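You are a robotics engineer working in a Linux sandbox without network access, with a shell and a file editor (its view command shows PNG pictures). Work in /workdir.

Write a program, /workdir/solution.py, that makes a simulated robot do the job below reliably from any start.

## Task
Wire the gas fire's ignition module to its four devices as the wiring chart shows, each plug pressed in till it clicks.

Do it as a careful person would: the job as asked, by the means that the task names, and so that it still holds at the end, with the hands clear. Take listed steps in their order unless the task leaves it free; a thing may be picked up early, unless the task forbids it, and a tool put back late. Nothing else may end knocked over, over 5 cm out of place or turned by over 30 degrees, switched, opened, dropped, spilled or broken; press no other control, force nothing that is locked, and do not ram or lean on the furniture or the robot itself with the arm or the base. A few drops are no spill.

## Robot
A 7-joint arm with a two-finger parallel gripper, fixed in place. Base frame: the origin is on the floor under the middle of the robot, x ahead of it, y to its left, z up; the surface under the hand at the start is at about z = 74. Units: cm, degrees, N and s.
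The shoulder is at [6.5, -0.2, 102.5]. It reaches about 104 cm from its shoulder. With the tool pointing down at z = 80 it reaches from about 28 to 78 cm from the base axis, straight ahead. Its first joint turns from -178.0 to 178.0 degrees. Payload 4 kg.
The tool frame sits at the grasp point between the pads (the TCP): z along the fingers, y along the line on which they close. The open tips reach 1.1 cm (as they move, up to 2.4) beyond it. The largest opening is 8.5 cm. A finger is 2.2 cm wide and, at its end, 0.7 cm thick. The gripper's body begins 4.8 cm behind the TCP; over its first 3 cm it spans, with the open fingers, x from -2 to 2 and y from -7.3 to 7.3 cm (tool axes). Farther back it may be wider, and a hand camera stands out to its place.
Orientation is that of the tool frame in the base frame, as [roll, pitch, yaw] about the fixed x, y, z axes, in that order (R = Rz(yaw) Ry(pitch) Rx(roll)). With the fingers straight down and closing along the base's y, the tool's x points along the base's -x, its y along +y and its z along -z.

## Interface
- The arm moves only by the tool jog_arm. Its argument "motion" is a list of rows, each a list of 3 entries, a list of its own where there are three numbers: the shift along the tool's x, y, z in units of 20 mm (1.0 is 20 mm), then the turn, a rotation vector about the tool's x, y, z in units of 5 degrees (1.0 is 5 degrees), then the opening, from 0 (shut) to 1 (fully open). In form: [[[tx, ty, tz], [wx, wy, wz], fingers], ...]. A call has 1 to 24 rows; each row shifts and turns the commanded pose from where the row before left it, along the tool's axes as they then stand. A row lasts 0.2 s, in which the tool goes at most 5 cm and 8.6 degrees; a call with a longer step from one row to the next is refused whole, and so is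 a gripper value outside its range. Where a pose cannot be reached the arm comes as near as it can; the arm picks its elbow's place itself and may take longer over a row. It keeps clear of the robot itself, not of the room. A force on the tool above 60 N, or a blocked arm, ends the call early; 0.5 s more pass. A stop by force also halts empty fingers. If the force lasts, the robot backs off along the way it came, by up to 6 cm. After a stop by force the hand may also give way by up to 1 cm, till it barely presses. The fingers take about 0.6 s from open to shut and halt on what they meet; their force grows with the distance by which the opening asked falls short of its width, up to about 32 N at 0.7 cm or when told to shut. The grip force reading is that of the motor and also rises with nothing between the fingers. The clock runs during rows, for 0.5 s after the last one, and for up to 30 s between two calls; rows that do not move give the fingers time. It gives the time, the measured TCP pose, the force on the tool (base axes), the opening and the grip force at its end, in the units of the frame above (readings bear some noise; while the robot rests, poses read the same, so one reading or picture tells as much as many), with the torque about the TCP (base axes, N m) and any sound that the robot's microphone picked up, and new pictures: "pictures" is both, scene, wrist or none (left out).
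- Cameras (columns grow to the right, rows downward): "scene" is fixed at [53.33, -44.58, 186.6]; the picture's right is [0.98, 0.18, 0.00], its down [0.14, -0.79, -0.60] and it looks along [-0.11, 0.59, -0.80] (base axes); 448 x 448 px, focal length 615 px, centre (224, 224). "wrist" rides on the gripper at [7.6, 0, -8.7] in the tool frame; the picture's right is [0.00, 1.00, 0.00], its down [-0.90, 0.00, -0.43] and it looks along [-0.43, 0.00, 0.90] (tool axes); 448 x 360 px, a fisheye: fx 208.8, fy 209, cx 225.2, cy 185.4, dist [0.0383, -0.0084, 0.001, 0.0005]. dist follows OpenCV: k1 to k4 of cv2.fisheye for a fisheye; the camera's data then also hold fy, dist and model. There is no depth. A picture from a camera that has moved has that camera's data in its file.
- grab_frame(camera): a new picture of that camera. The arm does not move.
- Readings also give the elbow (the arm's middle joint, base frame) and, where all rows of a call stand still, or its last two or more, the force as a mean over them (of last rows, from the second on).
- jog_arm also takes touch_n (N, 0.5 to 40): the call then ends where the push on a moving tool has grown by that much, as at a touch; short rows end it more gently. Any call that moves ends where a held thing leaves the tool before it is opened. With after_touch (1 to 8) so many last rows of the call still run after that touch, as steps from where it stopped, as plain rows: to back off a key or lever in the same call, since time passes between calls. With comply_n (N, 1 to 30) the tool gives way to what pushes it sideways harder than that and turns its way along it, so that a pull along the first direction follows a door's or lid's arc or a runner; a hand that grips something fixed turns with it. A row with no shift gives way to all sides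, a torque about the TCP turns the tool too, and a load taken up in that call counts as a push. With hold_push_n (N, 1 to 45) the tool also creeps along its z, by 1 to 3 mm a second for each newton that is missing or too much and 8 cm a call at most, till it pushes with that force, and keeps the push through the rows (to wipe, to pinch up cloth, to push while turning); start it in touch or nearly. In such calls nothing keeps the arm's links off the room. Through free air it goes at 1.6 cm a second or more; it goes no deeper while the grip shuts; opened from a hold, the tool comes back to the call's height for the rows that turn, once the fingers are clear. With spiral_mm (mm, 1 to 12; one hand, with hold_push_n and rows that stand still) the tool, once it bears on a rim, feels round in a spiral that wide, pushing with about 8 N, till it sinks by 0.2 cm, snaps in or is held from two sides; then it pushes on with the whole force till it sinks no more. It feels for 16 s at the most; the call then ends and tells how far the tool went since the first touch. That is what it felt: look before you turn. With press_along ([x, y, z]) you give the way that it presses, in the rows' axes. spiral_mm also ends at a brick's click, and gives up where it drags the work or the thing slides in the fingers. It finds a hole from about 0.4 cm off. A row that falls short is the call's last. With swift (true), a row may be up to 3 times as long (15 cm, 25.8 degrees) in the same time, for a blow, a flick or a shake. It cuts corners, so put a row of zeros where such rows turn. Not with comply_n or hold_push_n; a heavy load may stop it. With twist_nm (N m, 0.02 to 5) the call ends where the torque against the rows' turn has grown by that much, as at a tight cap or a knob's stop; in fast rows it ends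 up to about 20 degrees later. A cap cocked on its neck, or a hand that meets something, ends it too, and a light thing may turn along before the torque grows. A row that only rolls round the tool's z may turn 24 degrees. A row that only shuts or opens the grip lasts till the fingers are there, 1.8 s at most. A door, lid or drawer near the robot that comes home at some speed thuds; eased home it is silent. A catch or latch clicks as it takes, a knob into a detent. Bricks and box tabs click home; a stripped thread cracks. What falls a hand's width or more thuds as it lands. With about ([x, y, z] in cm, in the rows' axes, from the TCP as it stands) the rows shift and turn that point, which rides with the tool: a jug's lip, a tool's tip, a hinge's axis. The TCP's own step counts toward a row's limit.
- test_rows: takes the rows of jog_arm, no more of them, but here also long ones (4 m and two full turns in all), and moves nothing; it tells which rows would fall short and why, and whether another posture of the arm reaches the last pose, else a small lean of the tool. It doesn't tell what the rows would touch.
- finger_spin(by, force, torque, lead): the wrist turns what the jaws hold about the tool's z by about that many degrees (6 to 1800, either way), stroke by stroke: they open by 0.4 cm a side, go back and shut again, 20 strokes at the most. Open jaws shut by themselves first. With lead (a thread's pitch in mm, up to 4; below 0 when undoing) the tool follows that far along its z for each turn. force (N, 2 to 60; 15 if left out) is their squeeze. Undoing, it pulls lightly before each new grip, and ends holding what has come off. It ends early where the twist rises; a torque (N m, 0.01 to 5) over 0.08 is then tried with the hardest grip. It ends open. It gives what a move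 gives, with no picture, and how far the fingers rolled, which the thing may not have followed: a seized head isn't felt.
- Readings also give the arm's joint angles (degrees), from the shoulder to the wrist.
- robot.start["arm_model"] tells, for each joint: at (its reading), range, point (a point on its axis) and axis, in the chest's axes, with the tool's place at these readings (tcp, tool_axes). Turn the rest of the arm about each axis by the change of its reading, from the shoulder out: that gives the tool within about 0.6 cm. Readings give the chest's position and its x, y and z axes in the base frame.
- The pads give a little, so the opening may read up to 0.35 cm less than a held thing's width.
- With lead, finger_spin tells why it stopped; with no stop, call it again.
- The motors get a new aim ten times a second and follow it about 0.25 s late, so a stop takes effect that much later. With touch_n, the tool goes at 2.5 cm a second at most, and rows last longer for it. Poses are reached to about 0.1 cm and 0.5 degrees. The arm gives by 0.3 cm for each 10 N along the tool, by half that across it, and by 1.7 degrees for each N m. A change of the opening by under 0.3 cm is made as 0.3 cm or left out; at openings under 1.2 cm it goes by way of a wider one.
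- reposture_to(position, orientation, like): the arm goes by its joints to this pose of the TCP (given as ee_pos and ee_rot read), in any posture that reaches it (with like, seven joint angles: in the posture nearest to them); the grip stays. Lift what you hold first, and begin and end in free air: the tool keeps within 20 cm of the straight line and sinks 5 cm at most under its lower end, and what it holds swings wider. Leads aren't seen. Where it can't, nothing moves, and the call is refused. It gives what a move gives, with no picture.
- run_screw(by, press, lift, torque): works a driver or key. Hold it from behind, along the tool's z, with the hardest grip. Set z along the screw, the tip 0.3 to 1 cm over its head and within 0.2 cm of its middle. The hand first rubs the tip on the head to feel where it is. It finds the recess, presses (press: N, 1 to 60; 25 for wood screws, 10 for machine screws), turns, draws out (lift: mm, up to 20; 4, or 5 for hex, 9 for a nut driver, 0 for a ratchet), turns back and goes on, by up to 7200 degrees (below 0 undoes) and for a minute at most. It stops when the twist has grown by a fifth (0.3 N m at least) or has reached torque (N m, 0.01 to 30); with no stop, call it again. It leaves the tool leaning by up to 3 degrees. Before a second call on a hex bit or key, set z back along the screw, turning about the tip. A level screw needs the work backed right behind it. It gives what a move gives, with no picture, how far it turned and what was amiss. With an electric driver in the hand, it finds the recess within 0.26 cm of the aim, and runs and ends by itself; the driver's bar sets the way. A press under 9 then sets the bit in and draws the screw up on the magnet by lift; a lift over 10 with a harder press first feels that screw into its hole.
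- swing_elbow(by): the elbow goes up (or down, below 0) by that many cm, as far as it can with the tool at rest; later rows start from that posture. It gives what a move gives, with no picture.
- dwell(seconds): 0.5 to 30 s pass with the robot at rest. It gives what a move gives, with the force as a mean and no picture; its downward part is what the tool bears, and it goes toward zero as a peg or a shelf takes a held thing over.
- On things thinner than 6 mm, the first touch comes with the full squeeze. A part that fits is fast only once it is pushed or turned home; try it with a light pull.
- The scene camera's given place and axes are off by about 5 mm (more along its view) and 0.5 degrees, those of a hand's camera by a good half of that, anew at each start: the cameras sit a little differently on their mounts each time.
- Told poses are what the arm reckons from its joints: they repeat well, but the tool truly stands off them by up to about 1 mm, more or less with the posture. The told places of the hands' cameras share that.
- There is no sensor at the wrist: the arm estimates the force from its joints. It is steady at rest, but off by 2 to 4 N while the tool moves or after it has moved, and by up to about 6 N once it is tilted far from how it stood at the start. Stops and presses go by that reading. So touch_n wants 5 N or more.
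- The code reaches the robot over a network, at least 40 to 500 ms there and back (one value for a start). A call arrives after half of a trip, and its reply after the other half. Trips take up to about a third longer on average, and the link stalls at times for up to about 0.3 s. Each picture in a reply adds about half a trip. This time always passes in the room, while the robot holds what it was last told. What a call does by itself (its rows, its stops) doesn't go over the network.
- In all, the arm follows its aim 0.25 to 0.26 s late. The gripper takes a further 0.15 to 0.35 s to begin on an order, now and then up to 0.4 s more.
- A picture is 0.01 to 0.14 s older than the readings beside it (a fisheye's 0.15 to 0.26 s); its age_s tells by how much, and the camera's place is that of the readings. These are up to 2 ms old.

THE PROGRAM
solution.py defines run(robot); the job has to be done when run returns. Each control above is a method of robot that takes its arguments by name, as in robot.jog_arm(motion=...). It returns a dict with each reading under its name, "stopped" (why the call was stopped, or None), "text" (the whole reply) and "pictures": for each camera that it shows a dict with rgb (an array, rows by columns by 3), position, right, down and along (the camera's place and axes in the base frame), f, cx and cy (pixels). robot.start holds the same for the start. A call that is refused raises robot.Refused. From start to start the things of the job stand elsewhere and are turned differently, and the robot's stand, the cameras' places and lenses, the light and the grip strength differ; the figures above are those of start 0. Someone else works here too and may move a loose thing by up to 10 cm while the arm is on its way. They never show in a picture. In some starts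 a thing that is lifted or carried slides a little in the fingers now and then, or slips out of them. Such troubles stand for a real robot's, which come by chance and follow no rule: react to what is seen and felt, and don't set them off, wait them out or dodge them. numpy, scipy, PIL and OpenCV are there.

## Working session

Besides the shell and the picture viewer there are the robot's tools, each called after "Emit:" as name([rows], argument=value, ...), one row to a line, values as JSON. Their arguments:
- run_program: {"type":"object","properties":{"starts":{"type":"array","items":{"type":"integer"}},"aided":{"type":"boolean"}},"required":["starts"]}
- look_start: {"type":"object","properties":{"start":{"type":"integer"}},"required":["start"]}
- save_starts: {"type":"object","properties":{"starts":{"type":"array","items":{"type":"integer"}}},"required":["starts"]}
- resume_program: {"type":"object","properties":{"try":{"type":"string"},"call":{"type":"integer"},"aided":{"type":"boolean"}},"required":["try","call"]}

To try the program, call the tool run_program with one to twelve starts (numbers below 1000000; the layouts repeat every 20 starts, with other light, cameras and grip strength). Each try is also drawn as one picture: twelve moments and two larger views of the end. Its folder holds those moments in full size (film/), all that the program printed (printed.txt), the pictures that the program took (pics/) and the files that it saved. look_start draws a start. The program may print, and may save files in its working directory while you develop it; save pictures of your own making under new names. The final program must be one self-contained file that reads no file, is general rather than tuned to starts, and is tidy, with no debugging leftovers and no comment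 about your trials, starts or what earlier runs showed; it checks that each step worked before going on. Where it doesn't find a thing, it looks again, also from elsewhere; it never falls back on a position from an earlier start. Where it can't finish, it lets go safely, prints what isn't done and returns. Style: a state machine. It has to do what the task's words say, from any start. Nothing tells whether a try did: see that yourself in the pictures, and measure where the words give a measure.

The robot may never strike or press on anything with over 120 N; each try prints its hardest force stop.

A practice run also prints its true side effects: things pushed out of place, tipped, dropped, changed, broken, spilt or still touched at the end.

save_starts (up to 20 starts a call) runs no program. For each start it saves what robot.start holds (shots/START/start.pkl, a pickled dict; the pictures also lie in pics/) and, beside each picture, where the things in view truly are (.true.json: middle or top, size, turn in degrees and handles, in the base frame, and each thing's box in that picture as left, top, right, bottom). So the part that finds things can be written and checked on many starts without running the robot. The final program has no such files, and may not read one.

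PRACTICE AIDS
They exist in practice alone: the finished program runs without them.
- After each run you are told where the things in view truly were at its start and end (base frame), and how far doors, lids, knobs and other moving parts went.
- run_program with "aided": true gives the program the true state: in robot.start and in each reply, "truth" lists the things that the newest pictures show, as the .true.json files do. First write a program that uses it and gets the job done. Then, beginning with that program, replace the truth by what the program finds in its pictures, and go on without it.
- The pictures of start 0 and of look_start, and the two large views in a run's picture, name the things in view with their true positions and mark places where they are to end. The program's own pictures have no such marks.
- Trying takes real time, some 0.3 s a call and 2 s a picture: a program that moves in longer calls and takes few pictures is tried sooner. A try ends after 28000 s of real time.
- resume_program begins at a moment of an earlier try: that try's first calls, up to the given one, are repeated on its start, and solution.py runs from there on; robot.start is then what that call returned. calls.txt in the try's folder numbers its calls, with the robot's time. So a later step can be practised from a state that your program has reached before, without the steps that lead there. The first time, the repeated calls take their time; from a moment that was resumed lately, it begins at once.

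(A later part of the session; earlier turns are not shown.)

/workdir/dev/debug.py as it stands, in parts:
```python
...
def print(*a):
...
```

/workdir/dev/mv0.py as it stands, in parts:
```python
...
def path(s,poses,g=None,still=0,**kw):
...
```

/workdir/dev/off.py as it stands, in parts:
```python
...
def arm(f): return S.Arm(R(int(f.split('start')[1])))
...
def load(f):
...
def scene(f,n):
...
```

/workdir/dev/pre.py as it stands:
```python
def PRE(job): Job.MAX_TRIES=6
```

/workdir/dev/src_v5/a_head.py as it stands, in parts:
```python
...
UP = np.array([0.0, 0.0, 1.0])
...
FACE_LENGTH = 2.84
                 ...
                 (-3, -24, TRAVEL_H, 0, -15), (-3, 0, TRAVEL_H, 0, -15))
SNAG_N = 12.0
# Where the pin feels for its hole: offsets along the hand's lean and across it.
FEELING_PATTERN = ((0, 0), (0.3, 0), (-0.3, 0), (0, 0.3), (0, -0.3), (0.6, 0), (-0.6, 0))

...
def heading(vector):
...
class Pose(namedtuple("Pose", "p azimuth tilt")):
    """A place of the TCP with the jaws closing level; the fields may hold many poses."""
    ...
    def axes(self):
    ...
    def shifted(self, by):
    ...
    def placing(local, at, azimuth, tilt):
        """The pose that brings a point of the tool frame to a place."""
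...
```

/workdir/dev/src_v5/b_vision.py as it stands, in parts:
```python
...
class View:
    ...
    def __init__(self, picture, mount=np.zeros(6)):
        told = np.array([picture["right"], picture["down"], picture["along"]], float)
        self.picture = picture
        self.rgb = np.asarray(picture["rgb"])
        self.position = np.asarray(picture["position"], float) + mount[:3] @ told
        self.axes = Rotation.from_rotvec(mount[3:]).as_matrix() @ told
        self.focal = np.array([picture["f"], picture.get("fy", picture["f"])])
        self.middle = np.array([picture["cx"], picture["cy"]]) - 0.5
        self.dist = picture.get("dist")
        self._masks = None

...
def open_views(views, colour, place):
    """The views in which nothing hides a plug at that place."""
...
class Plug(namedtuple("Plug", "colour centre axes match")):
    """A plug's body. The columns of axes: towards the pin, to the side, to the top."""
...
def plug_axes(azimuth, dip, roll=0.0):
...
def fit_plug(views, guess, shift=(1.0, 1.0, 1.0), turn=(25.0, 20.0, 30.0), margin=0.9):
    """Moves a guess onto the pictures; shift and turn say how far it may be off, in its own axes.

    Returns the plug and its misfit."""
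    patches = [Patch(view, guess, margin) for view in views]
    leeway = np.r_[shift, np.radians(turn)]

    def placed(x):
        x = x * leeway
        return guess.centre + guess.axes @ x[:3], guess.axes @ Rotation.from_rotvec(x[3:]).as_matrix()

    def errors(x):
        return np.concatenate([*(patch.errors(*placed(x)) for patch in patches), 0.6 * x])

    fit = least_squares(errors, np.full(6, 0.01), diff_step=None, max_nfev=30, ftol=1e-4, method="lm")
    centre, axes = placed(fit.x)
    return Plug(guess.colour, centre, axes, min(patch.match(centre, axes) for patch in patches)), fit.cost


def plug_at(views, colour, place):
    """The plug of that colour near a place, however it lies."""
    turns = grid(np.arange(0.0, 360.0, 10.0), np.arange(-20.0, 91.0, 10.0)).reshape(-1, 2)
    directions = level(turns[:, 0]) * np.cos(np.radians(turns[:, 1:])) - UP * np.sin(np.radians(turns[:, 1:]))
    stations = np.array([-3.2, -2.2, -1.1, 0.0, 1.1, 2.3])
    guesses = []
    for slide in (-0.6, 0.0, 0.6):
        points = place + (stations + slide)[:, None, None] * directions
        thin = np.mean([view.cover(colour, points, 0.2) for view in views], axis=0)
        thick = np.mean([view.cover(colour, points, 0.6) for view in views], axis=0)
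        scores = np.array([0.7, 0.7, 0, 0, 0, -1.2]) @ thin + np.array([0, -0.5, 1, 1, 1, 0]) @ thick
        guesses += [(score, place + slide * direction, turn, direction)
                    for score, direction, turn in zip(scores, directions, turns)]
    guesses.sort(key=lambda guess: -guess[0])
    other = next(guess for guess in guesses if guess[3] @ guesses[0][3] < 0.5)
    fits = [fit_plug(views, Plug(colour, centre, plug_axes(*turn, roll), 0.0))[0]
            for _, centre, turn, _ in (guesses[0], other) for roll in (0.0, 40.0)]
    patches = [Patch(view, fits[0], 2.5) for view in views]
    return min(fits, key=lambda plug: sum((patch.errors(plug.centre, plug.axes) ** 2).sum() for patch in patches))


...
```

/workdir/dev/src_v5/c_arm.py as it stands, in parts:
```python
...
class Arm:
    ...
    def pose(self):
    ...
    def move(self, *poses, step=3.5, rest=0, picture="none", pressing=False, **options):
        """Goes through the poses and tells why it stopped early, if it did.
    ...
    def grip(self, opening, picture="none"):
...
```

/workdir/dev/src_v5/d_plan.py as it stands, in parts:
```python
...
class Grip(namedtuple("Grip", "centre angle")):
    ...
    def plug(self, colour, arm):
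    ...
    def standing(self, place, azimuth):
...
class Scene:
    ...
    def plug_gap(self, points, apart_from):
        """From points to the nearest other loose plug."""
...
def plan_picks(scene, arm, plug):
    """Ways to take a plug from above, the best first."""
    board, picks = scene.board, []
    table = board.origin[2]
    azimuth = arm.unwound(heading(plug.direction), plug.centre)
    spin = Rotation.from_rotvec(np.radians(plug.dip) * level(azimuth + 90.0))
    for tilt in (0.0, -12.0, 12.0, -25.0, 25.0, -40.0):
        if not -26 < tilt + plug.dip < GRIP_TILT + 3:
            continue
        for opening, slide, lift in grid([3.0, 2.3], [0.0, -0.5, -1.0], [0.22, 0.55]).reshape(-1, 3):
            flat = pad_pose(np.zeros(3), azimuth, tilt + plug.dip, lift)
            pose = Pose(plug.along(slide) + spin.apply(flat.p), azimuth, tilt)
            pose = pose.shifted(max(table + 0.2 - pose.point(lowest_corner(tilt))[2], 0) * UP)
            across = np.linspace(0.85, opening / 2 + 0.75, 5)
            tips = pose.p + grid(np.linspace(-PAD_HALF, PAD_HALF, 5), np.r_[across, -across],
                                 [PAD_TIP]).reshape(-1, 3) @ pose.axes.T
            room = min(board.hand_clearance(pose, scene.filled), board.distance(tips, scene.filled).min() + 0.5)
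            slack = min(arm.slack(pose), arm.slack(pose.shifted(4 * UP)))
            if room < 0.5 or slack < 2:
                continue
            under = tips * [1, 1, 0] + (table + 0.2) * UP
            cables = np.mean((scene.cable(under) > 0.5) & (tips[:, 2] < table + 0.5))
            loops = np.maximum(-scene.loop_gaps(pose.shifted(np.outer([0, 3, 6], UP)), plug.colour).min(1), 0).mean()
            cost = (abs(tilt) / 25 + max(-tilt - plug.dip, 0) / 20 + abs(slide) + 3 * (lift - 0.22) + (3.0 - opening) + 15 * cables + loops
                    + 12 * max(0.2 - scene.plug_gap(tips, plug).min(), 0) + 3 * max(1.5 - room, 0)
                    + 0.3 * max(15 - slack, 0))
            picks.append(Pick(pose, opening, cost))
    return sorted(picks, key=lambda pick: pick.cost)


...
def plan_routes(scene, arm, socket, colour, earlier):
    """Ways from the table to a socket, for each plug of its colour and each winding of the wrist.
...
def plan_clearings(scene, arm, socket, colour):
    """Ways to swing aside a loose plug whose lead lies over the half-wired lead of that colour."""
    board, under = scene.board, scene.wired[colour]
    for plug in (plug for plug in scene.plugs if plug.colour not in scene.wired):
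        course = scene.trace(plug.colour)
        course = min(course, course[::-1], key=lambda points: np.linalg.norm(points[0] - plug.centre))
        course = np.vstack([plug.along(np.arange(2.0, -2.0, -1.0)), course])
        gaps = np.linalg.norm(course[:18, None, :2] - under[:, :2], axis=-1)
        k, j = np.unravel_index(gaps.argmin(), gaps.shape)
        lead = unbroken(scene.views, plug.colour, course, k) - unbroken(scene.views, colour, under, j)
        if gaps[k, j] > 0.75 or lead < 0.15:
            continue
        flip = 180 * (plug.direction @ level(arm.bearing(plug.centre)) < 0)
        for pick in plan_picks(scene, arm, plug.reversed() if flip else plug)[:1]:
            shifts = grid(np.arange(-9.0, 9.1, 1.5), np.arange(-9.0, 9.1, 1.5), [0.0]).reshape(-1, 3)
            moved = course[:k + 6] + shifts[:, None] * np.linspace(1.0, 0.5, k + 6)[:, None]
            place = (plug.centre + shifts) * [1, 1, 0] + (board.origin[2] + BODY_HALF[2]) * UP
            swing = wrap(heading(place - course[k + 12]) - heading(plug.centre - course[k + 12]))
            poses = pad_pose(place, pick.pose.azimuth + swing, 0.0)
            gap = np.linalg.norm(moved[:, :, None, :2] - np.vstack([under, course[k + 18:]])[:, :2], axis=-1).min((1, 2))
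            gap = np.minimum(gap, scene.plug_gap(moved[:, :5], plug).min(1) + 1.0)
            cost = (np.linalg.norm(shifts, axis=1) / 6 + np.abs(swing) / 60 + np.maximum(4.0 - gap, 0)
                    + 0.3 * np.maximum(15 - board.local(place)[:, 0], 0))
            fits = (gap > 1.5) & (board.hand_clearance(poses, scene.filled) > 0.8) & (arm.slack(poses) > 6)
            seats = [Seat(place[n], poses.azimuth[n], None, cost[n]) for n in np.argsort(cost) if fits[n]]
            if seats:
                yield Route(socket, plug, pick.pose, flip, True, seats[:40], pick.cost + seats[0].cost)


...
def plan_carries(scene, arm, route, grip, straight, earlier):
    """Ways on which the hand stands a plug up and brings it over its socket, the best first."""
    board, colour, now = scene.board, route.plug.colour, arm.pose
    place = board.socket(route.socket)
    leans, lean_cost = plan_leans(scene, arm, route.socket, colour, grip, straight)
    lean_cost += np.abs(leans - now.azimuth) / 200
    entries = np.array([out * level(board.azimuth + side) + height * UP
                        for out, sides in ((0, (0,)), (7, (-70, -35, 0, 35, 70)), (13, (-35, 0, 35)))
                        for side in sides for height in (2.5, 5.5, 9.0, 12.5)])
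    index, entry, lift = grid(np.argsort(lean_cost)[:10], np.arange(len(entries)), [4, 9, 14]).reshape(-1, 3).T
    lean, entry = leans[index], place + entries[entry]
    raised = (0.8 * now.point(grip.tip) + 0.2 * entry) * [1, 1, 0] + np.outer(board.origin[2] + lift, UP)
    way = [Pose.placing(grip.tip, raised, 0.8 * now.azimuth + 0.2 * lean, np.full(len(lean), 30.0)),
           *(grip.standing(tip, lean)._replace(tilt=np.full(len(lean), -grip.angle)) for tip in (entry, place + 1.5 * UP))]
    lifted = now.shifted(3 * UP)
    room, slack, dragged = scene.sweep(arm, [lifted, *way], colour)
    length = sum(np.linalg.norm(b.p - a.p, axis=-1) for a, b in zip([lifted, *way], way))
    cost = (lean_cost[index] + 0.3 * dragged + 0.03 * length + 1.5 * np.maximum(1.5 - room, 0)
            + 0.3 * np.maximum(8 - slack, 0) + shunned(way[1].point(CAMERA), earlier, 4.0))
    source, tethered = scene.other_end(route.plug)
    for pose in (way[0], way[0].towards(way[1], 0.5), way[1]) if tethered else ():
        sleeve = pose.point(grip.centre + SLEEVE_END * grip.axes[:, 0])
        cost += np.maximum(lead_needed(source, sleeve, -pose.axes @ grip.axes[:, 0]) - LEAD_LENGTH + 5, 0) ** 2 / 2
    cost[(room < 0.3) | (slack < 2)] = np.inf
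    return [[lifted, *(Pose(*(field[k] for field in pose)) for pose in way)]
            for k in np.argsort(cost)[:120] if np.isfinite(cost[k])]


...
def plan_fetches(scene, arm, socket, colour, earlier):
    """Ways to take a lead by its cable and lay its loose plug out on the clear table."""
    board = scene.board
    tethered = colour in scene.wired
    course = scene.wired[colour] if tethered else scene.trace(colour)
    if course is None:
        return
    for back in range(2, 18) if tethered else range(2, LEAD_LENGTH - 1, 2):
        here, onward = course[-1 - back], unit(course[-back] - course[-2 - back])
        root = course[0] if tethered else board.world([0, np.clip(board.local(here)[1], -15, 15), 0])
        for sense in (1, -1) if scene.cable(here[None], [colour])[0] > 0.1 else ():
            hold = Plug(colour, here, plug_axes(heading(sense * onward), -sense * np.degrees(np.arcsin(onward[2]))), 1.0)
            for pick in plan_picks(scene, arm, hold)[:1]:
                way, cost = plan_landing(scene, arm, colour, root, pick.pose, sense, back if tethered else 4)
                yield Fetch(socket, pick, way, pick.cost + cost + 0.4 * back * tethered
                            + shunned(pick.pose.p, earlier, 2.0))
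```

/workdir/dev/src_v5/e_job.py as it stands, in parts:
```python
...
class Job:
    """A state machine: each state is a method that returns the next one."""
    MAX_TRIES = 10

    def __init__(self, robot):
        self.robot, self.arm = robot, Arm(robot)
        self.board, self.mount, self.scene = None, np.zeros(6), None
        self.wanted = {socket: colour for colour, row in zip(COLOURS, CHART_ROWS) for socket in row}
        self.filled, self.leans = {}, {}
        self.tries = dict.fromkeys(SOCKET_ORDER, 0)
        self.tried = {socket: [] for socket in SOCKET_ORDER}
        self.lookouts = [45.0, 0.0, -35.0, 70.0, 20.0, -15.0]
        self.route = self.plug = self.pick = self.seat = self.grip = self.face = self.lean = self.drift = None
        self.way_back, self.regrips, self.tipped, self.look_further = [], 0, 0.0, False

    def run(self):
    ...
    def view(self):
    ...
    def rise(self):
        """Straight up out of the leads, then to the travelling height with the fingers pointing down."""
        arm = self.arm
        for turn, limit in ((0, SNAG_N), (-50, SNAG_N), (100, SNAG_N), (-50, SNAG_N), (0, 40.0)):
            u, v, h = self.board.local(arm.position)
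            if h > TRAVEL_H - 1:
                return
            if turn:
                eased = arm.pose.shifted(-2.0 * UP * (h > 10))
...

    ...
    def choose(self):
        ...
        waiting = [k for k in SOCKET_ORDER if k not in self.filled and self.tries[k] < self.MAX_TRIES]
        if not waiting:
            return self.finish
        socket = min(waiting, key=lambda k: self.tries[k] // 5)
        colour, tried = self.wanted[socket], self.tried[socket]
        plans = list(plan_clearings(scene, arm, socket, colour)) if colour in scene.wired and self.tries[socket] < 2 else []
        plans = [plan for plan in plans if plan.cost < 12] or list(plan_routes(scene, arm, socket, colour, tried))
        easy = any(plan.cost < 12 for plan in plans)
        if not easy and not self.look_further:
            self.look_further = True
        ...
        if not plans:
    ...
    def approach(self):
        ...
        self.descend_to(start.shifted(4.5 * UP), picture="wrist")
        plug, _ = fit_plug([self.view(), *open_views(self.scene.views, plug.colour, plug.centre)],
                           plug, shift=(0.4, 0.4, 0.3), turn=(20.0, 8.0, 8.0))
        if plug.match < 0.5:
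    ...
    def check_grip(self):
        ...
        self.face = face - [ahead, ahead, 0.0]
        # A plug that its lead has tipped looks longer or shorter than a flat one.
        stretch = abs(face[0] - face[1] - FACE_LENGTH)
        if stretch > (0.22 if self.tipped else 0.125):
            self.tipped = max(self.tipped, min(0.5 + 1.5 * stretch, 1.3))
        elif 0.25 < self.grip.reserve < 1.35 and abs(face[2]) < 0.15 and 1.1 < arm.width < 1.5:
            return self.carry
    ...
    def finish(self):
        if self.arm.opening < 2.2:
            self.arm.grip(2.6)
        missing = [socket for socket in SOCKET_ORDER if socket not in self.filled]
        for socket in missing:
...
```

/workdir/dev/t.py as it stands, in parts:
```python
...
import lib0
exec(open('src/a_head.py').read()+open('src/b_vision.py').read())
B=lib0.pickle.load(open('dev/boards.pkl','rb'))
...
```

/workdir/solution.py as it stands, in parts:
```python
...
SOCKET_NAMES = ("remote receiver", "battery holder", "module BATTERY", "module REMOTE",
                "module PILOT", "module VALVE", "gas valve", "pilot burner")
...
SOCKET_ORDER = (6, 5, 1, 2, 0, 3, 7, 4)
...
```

View /workdir/v/a.png

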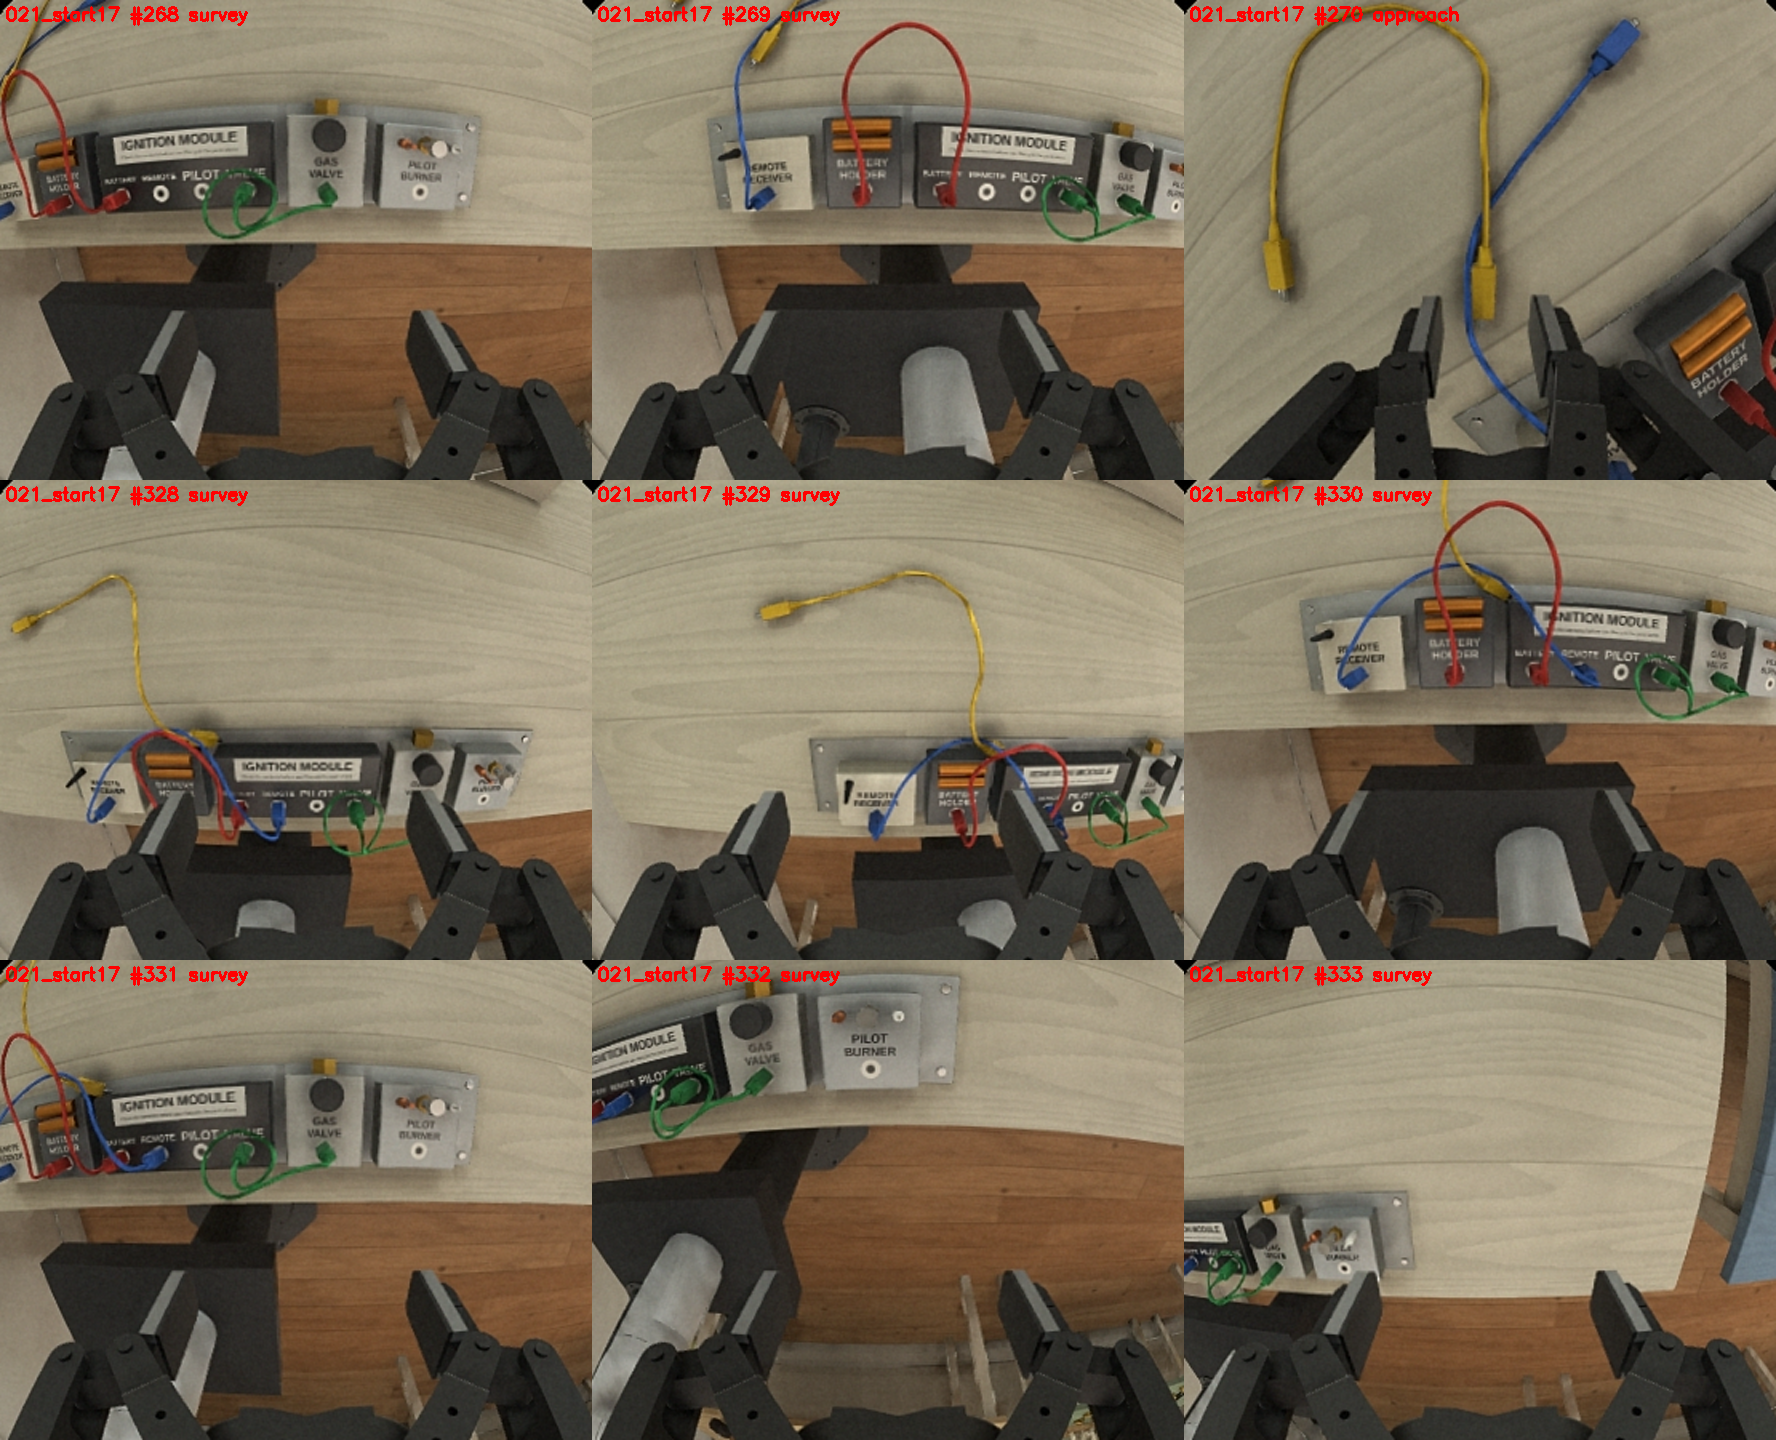

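```bash
cd /workdir && cat dev/calls.py | head -20; python3 dev/calls.py 021_start28 188 194; python3 dev/calls.py 021_start16 241 247; python3 - <<'E'
import glob,pickle,numpy as np
F=[]
for d in sorted(glob.glob('/workdir/runs/021*/log.pkl')):
    L=pickle.load(open(d,'rb'))['log']
    for a,b in zip(L,L[1:]):
        if a[2]=='take' and b[2]=='set_down': F.append(a[4].get('mean force',a[4]['contact_force'])[2])
print(len(F),np.sort(F)[-25:])
E
```

```text
import sys; sys.path.insert(0,'/workdir/dev')
import ih,numpy as np; S=ih.S
D,out=ih.load(sys.argv[1]); b=S.Board(*D['board'])
for n,name,st,kw,r,p in D['log']:
    if int(sys.argv[2])<=n<=int(sys.argv[3]) and 'ee_pos' in r:
        P,A=ih.tool(r); az=S.heading(A[:,1])+90; print(n,st,b.local(P),'az %.0f tilt %.0f'%(S.wrap(az-b.azimuth),np.degrees(np.arctan2(A[:,2]@S.level(az),-A[2,2]))),'F',b.axes@r['contact_force'],'w',r['gripper_width'],r['grip_force'],len(kw.get('motion',[])),(r['stopped'] or '')[:50])
188 take [20.13 -1.87  4.58] az -80 tilt 0 F [-1.27 -1.55 -1.5 ] w 2.95 0.1 3 
189 take [20.25 -1.83  2.68] az -80 tilt -0 F [-0.92 -0.92  3.5 ] w 2.95 0.0 4 
190 take [20.26 -1.83  2.73] az -80 tilt -0 F [ 0.49 -0.92  1.6 ] w 1.32 40.6 3 
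191 set_down [20.23 -1.84  2.73] az -80 tilt -0 F [-1.56 -1.41  0.3 ] w 1.32 40.7 6 stopped in row 1: the force on the tool changed by
194 recover [20.2  -1.83  2.74] az -80 tilt -0 F [-1.42 -2.12 -0.9 ] w 1.32 41.4 1 
241 take [13.03 11.73  5.13] az 11 tilt -0 F [-0.64  0.92  1.1 ] w 3.05 0.1 3 
242 take [13.15 11.76  3.12] az 11 tilt 0 F [-0.78  1.2   1.8 ] w 3.05 0.4 4 
243 take [13.15 11.76  3.24] az 11 tilt 0 F [-1.2   0.21  1.  ] w 1.29 34.9 3 
244 set_down [13.19 11.84  3.55] az 11 tilt 0 F [0.14 0.71 1.4 ] w 0.25 34.6 17 stopped in row 1: the force on the tool changed by
247 recover [13.09 11.77  2.86] az 11 tilt 0 F [-0.71  0.42  1.9 ] w 0.25 35.0 1 
141 [1.47 1.49 1.5  1.51 1.54 1.54 1.56 1.56 1.79 1.8  1.81 1.86 1.89 1.9
 1.98 2.04 2.11 2.22 2.3  2.4  2.41 2.47 2.62 2.7  2.97]
```

```bash
cd /workdir && python3 - <<'E'
def sub(p,*pairs):
    s=open(p).read()
    for a,b in pairs:
        assert s.count(a)==1,(p,a,s.count(a)); s=s.replace(a,b)
    open(p,'w').write(s)
sub('src/b_vision.py',
("        self.picture = picture\n",""),
('''    """Moves a guess onto the pictures; shift and turn say how far it may be off, in its own axes.

    Returns the plug and its misfit."""''','''    """Moves a guess onto the pictures; shift and turn say how far it may be off, in its own axes."""'''),
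("diff_step=None, ",""),
("for patch in patches)), fit.cost","for patch in patches))"),
("plug_axes(*turn, roll), 0.0))[0]","plug_axes(*turn, roll), 0.0))"))
sub('src/d_plan.py',
("""            cost = (abs(tilt) / 25 + max(-tilt - plug.dip, 0) / 20 + abs(slide) + 3 * (lift - 0.22) + (3.0 - opening) + 15 * cables + loops
                    + 12 * max(0.2 - scene.plug_gap(tips, plug).min(), 0) + 3 * max(1.5 - room, 0)
                    + 0.3 * max(15 - slack, 0))""",
"""            oddness = abs(tilt) / 25 + max(-tilt - plug.dip, 0) / 20 + abs(slide) + 3 * (lift - 0.22) + 3.0 - opening
            cost = (oddness + 15 * cables + loops + 12 * max(0.2 - scene.plug_gap(tips, plug).min(), 0)
                    + 3 * max(1.5 - room, 0) + 0.3 * max(15 - slack, 0))"""),
("""            gap = np.linalg.norm(moved[:, :, None, :2] - np.vstack([under, course[k + 18:]])[:, :2], axis=-1).min((1, 2))
""","""            staying = np.vstack([under, course[k + 18:]])
            gap = np.linalg.norm(moved[:, :, None, :2] - staying[:, :2], axis=-1).min((1, 2))
"""),
("""    way = [Pose.placing(grip.tip, raised, 0.8 * now.azimuth + 0.2 * lean, np.full(len(lean), 30.0)),
           *(grip.standing(tip, lean)._replace(tilt=np.full(len(lean), -grip.angle)) for tip in (entry, place + 1.5 * UP))]
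""","""    way = [Pose.placing(grip.tip, tip, azimuth, np.full(len(lean), tilt)) for tip, azimuth, tilt in (
        (raised, 0.8 * now.azimuth + 0.2 * lean, 30.0), (entry, lean, -grip.angle),
        (place + 1.5 * UP, lean, -grip.angle))]
"""),
("""            hold = Plug(colour, here, plug_axes(heading(sense * onward), -sense * np.degrees(np.arcsin(onward[2]))), 1.0)
""","""            dip = -sense * np.degrees(np.arcsin(onward[2]))
            hold = Plug(colour, here, plug_axes(heading(sense * onward), dip), 1.0)
"""))
sub('src/e_job.py',
("""        plans = list(plan_clearings(scene, arm, socket, colour)) if colour in scene.wired and self.tries[socket] < 2 else []
        plans = [plan for plan in plans if plan.cost < 12] or list(plan_routes(scene, arm, socket, colour, tried))
        easy = any(plan.cost < 12 for plan in plans)
""","""        plans = []
        if colour in scene.wired and self.tries[socket] < 2:
            plans = [plan for plan in plan_clearings(scene, arm, socket, colour) if plan.cost < EASY_COST]
        plans = plans or list(plan_routes(scene, arm, socket, colour, tried))
        easy = any(plan.cost < EASY_COST for plan in plans)
"""),
("""        plug, _ = fit_plug([self.view(), *open_views(self.scene.views, plug.colour, plug.centre)],
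                           plug, shift""","""        plug = fit_plug([self.view(), *open_views(self.scene.views, plug.colour, plug.centre)],
                        plug, shift"""),
("""        # A plug that its lead has tipped looks longer or shorter than a flat one.
        stretch = abs(face[0] - face[1] - FACE_LENGTH)
        if stretch > (0.22 if self.tipped else 0.125):
            self.tipped = max(self.tipped, min(0.5 + 1.5 * stretch, 1.3))
""","""        # With its tail up a plug looks shorter than a flat one, with its nose up longer.
        # A nose that only rose with the leaning jaws drops when they open.
        stretch = face[0] - face[1] - FACE_LENGTH
        if abs(stretch) > (0.22 if self.tipped else 0.125):
            if stretch < 0 or self.drift is not None:
                self.tipped = max(self.tipped, min(0.5 + 1.5 * abs(stretch), 1.3 if stretch < 0 else 0.8))
"""),
("""        if self.arm.opening < 2.2:
            self.arm.grip(2.6)
        missing""","""        arm = self.arm
        if arm.opening < 2.2:
            arm.grip(2.6)
        arm.move(arm.pose.shifted(6.0 * UP), touch_n=SNAG_N)
        missing"""))
sub('src/a_head.py',("SNAG_N = 12.0\n","SNAG_N = 12.0\nEASY_COST = 12.0\n"))
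E
grep -n "fit_plug" dev/*.py | head; ./build.sh final; awk 'length>120{print FILENAME": "FNR": "length}' src/*.py; sed -n '/def run(self)/,/def view/p' src/e_job.py
```

```text
dev/hgt.py:8:    p,cost=S.fit_plug(vs,g,shift=(0.5,0.1,0.1),turn=(20,3,3),margin=0.7)
dev/ih.py:28:        g,_=S.fit_plug([v],g,shift=(1,.3,.002),turn=(5,.05,.05),margin=1.3)
dev/shape.py:14:            f,cost=S.fit_plug([v],g,shift=(1,1,.002),turn=(.05,.05,25),margin=1.0)
dev/shape.py:36:    cur=[S.fit_plug([v],f,shift=(1,1,.002),turn=(.05,.05,25),margin=.7)[0] for (v,_,_,_),f in zip(items,cur)]
dev/shape.py:41:        h,_=S.fit_plug([v],f,shift=(1,.15,.08),turn=(1,8,4),margin=1.); print(g.colour,h.dip,h.centre-f.centre)
    def run(self):
        state = self.find_board
        while state is not None:
            try:
                state = state()
            except (Setback, self.robot.Refused) as trouble:
                print(f"{state.__name__}: {trouble}")
                if self.scene is None:
                    state = self.search_board
                else:
                    state = self.finish if state in (self.recover, self.survey) else self.recover

    # -- helpers

    def view(self):
```

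```bash
cd /workdir && python3 - <<'E'
def sub(p,*pairs):
    s=open(p).read()
    for a,b in pairs:
        assert s.count(a)==1,(p,a,s.count(a)); s=s.replace(a,b)
    open(p,'w').write(s)
sub('src/e_job.py',
("""    MAX_TRIES = 10
""","""    MAX_TRIES, MAX_SETBACKS = 10, 40
"""),
("""        self.way_back, self.regrips, self.tipped, self.look_further = [], 0, 0.0, False
""","""        self.way_back, self.regrips, self.setbacks, self.tipped, self.look_further = [], 0, 0, 0.0, False
"""),
("""            except (Setback, self.robot.Refused) as trouble:
                print(f"{state.__name__}: {trouble}")
                if self.scene is None:
                    state = self.search_board
                else:
                    state = self.finish if state in (self.recover, self.survey) else self.recover

    # -- helpers
""","""            except (Setback, self.robot.Refused, ArithmeticError, ValueError) as trouble:
                print(f"{state.__name__}: {trouble}")
                state = self.after_setback(state)
        self.report()

    def after_setback(self, state):
        self.setbacks += 1
        if state == self.finish:
            return None
        if self.scene is None:
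            return self.search_board
        return self.finish if state in (self.recover, self.survey) else self.recover

    def report(self):
        missing = [socket for socket in SOCKET_ORDER if socket not in self.filled]
        for socket in missing:
            print(f"Not done: the {self.wanted[socket]} plug is not in the {SOCKET_NAMES[socket]} socket.")
        if not missing:
            print("All eight plugs have clicked home.")

    # -- helpers
"""),
("""        if not waiting:
            return self.finish""","""        if not waiting or self.setbacks > self.MAX_SETBACKS:
            return self.finish"""),
("""        arm.move(arm.pose.shifted(6.0 * UP), touch_n=SNAG_N)
        missing = [socket for socket in SOCKET_ORDER if socket not in self.filled]
        for socket in missing:
            print(f"Not done: the {self.wanted[socket]} plug is not in the {SOCKET_NAMES[socket]} socket.")
        if not missing:
            print("All eight plugs have clicked home.")
        return None
""","""        arm.move(arm.pose.shifted(6.0 * UP), touch_n=SNAG_N)
        return None
"""))
E
sed -i 's/g,_=S.fit_plug/g=S.fit_plug/' dev/ih.py
./build.sh 0 dev/pre.py; python3 dev/pl.py 017 0,7 1 2>&1 | tail -12; cat > /tmp/t.py <<'E'
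import sys; sys.path.insert(0,'/workdir'); sys.path.insert(0,'/workdir/dev')
import solution as S, numpy as np
g=S.USUAL_GRIP; tip=np.random.rand(5,3); lean=np.random.rand(5)*100
a=g.standing(tip,lean); b=S.Pose.placing(g.tip,tip,lean,np.full(5,-g.angle)); print(np.abs(a.p-b.p).max())
E
python3 /tmp/t.py
```

```text
start2 s0 plug [21. 14.] az  179 flip -180 src [20.  3.] seat [24. 14.] az  105 straight  136 swing  -14   64 cost 3.8 (5s)
start2 s7 plug [16. 21.] az -202 flip  180 src [20. 31.] seat [ 16. -20.] az -120 straight -117 swing   18  -16 cost 6.6 (7s)
start3 s0 plug [14. 11.] az  189 flip -180 src [15. -0.] seat [18. 12.] az  105 straight  123 swing  -18   45 cost 6.4 (7s)
start3 s7 plug [12. 23.] az -199 flip  180 src [16. 33.] seat [ 16. -26.] az -120 straight -117 swing   19  -16 cost 7.1 (6s)
start5 s0 plug [22. 14.] az   59 flip    0 src [-3.  6.] seat [18. 18.] az   75 straight   80 swing   13   50 cost 5.0 (3s)
start5 s7 plug [25. 17.] az -180 flip  180 src [25. 28.] seat [ 16. -12.] az -120 straight -117 swing  -12  -14 cost 5.5 (5s)
start6 s0 plug [18.  3.] az  -99 flip    0 src [ 8. 11.] seat [17.  6.] az  -75 straight  123 swing   13  150 cost 13.5 (3s)
start7 s0 plug [17. 13.] az  163 flip -180 src [13.  3.] seat [16. 14.] az  120 straight  125 swing    4   49 cost 4.9 (6s)
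start8 s0 plug [12.  4.] az -114 flip    0 src [ 8. 11.] seat [16.  4.] az  -90 straight  125 swing   20  165 cost 16.6 (3s)
start8 s7 plug [22. 18.] az -165 flip    0 src [19. 29.] seat [ 14. -20.] az -105 straight -115 swing  -19  -15 cost 6.2 (4s)
start9 s0 plug [16. 16.] az  166 flip    0 src [15.  7.] seat [16. 30.] az  120 straight  133 swing    3   46 cost 2.0 (6s)
start9 s7 plug [21. 11.] az -171 flip  180 src [18. 23.] seat [ 16. -22.] az -120 straight -116 swing  -15  -19 cost 5.1 (6s)
0.0
```

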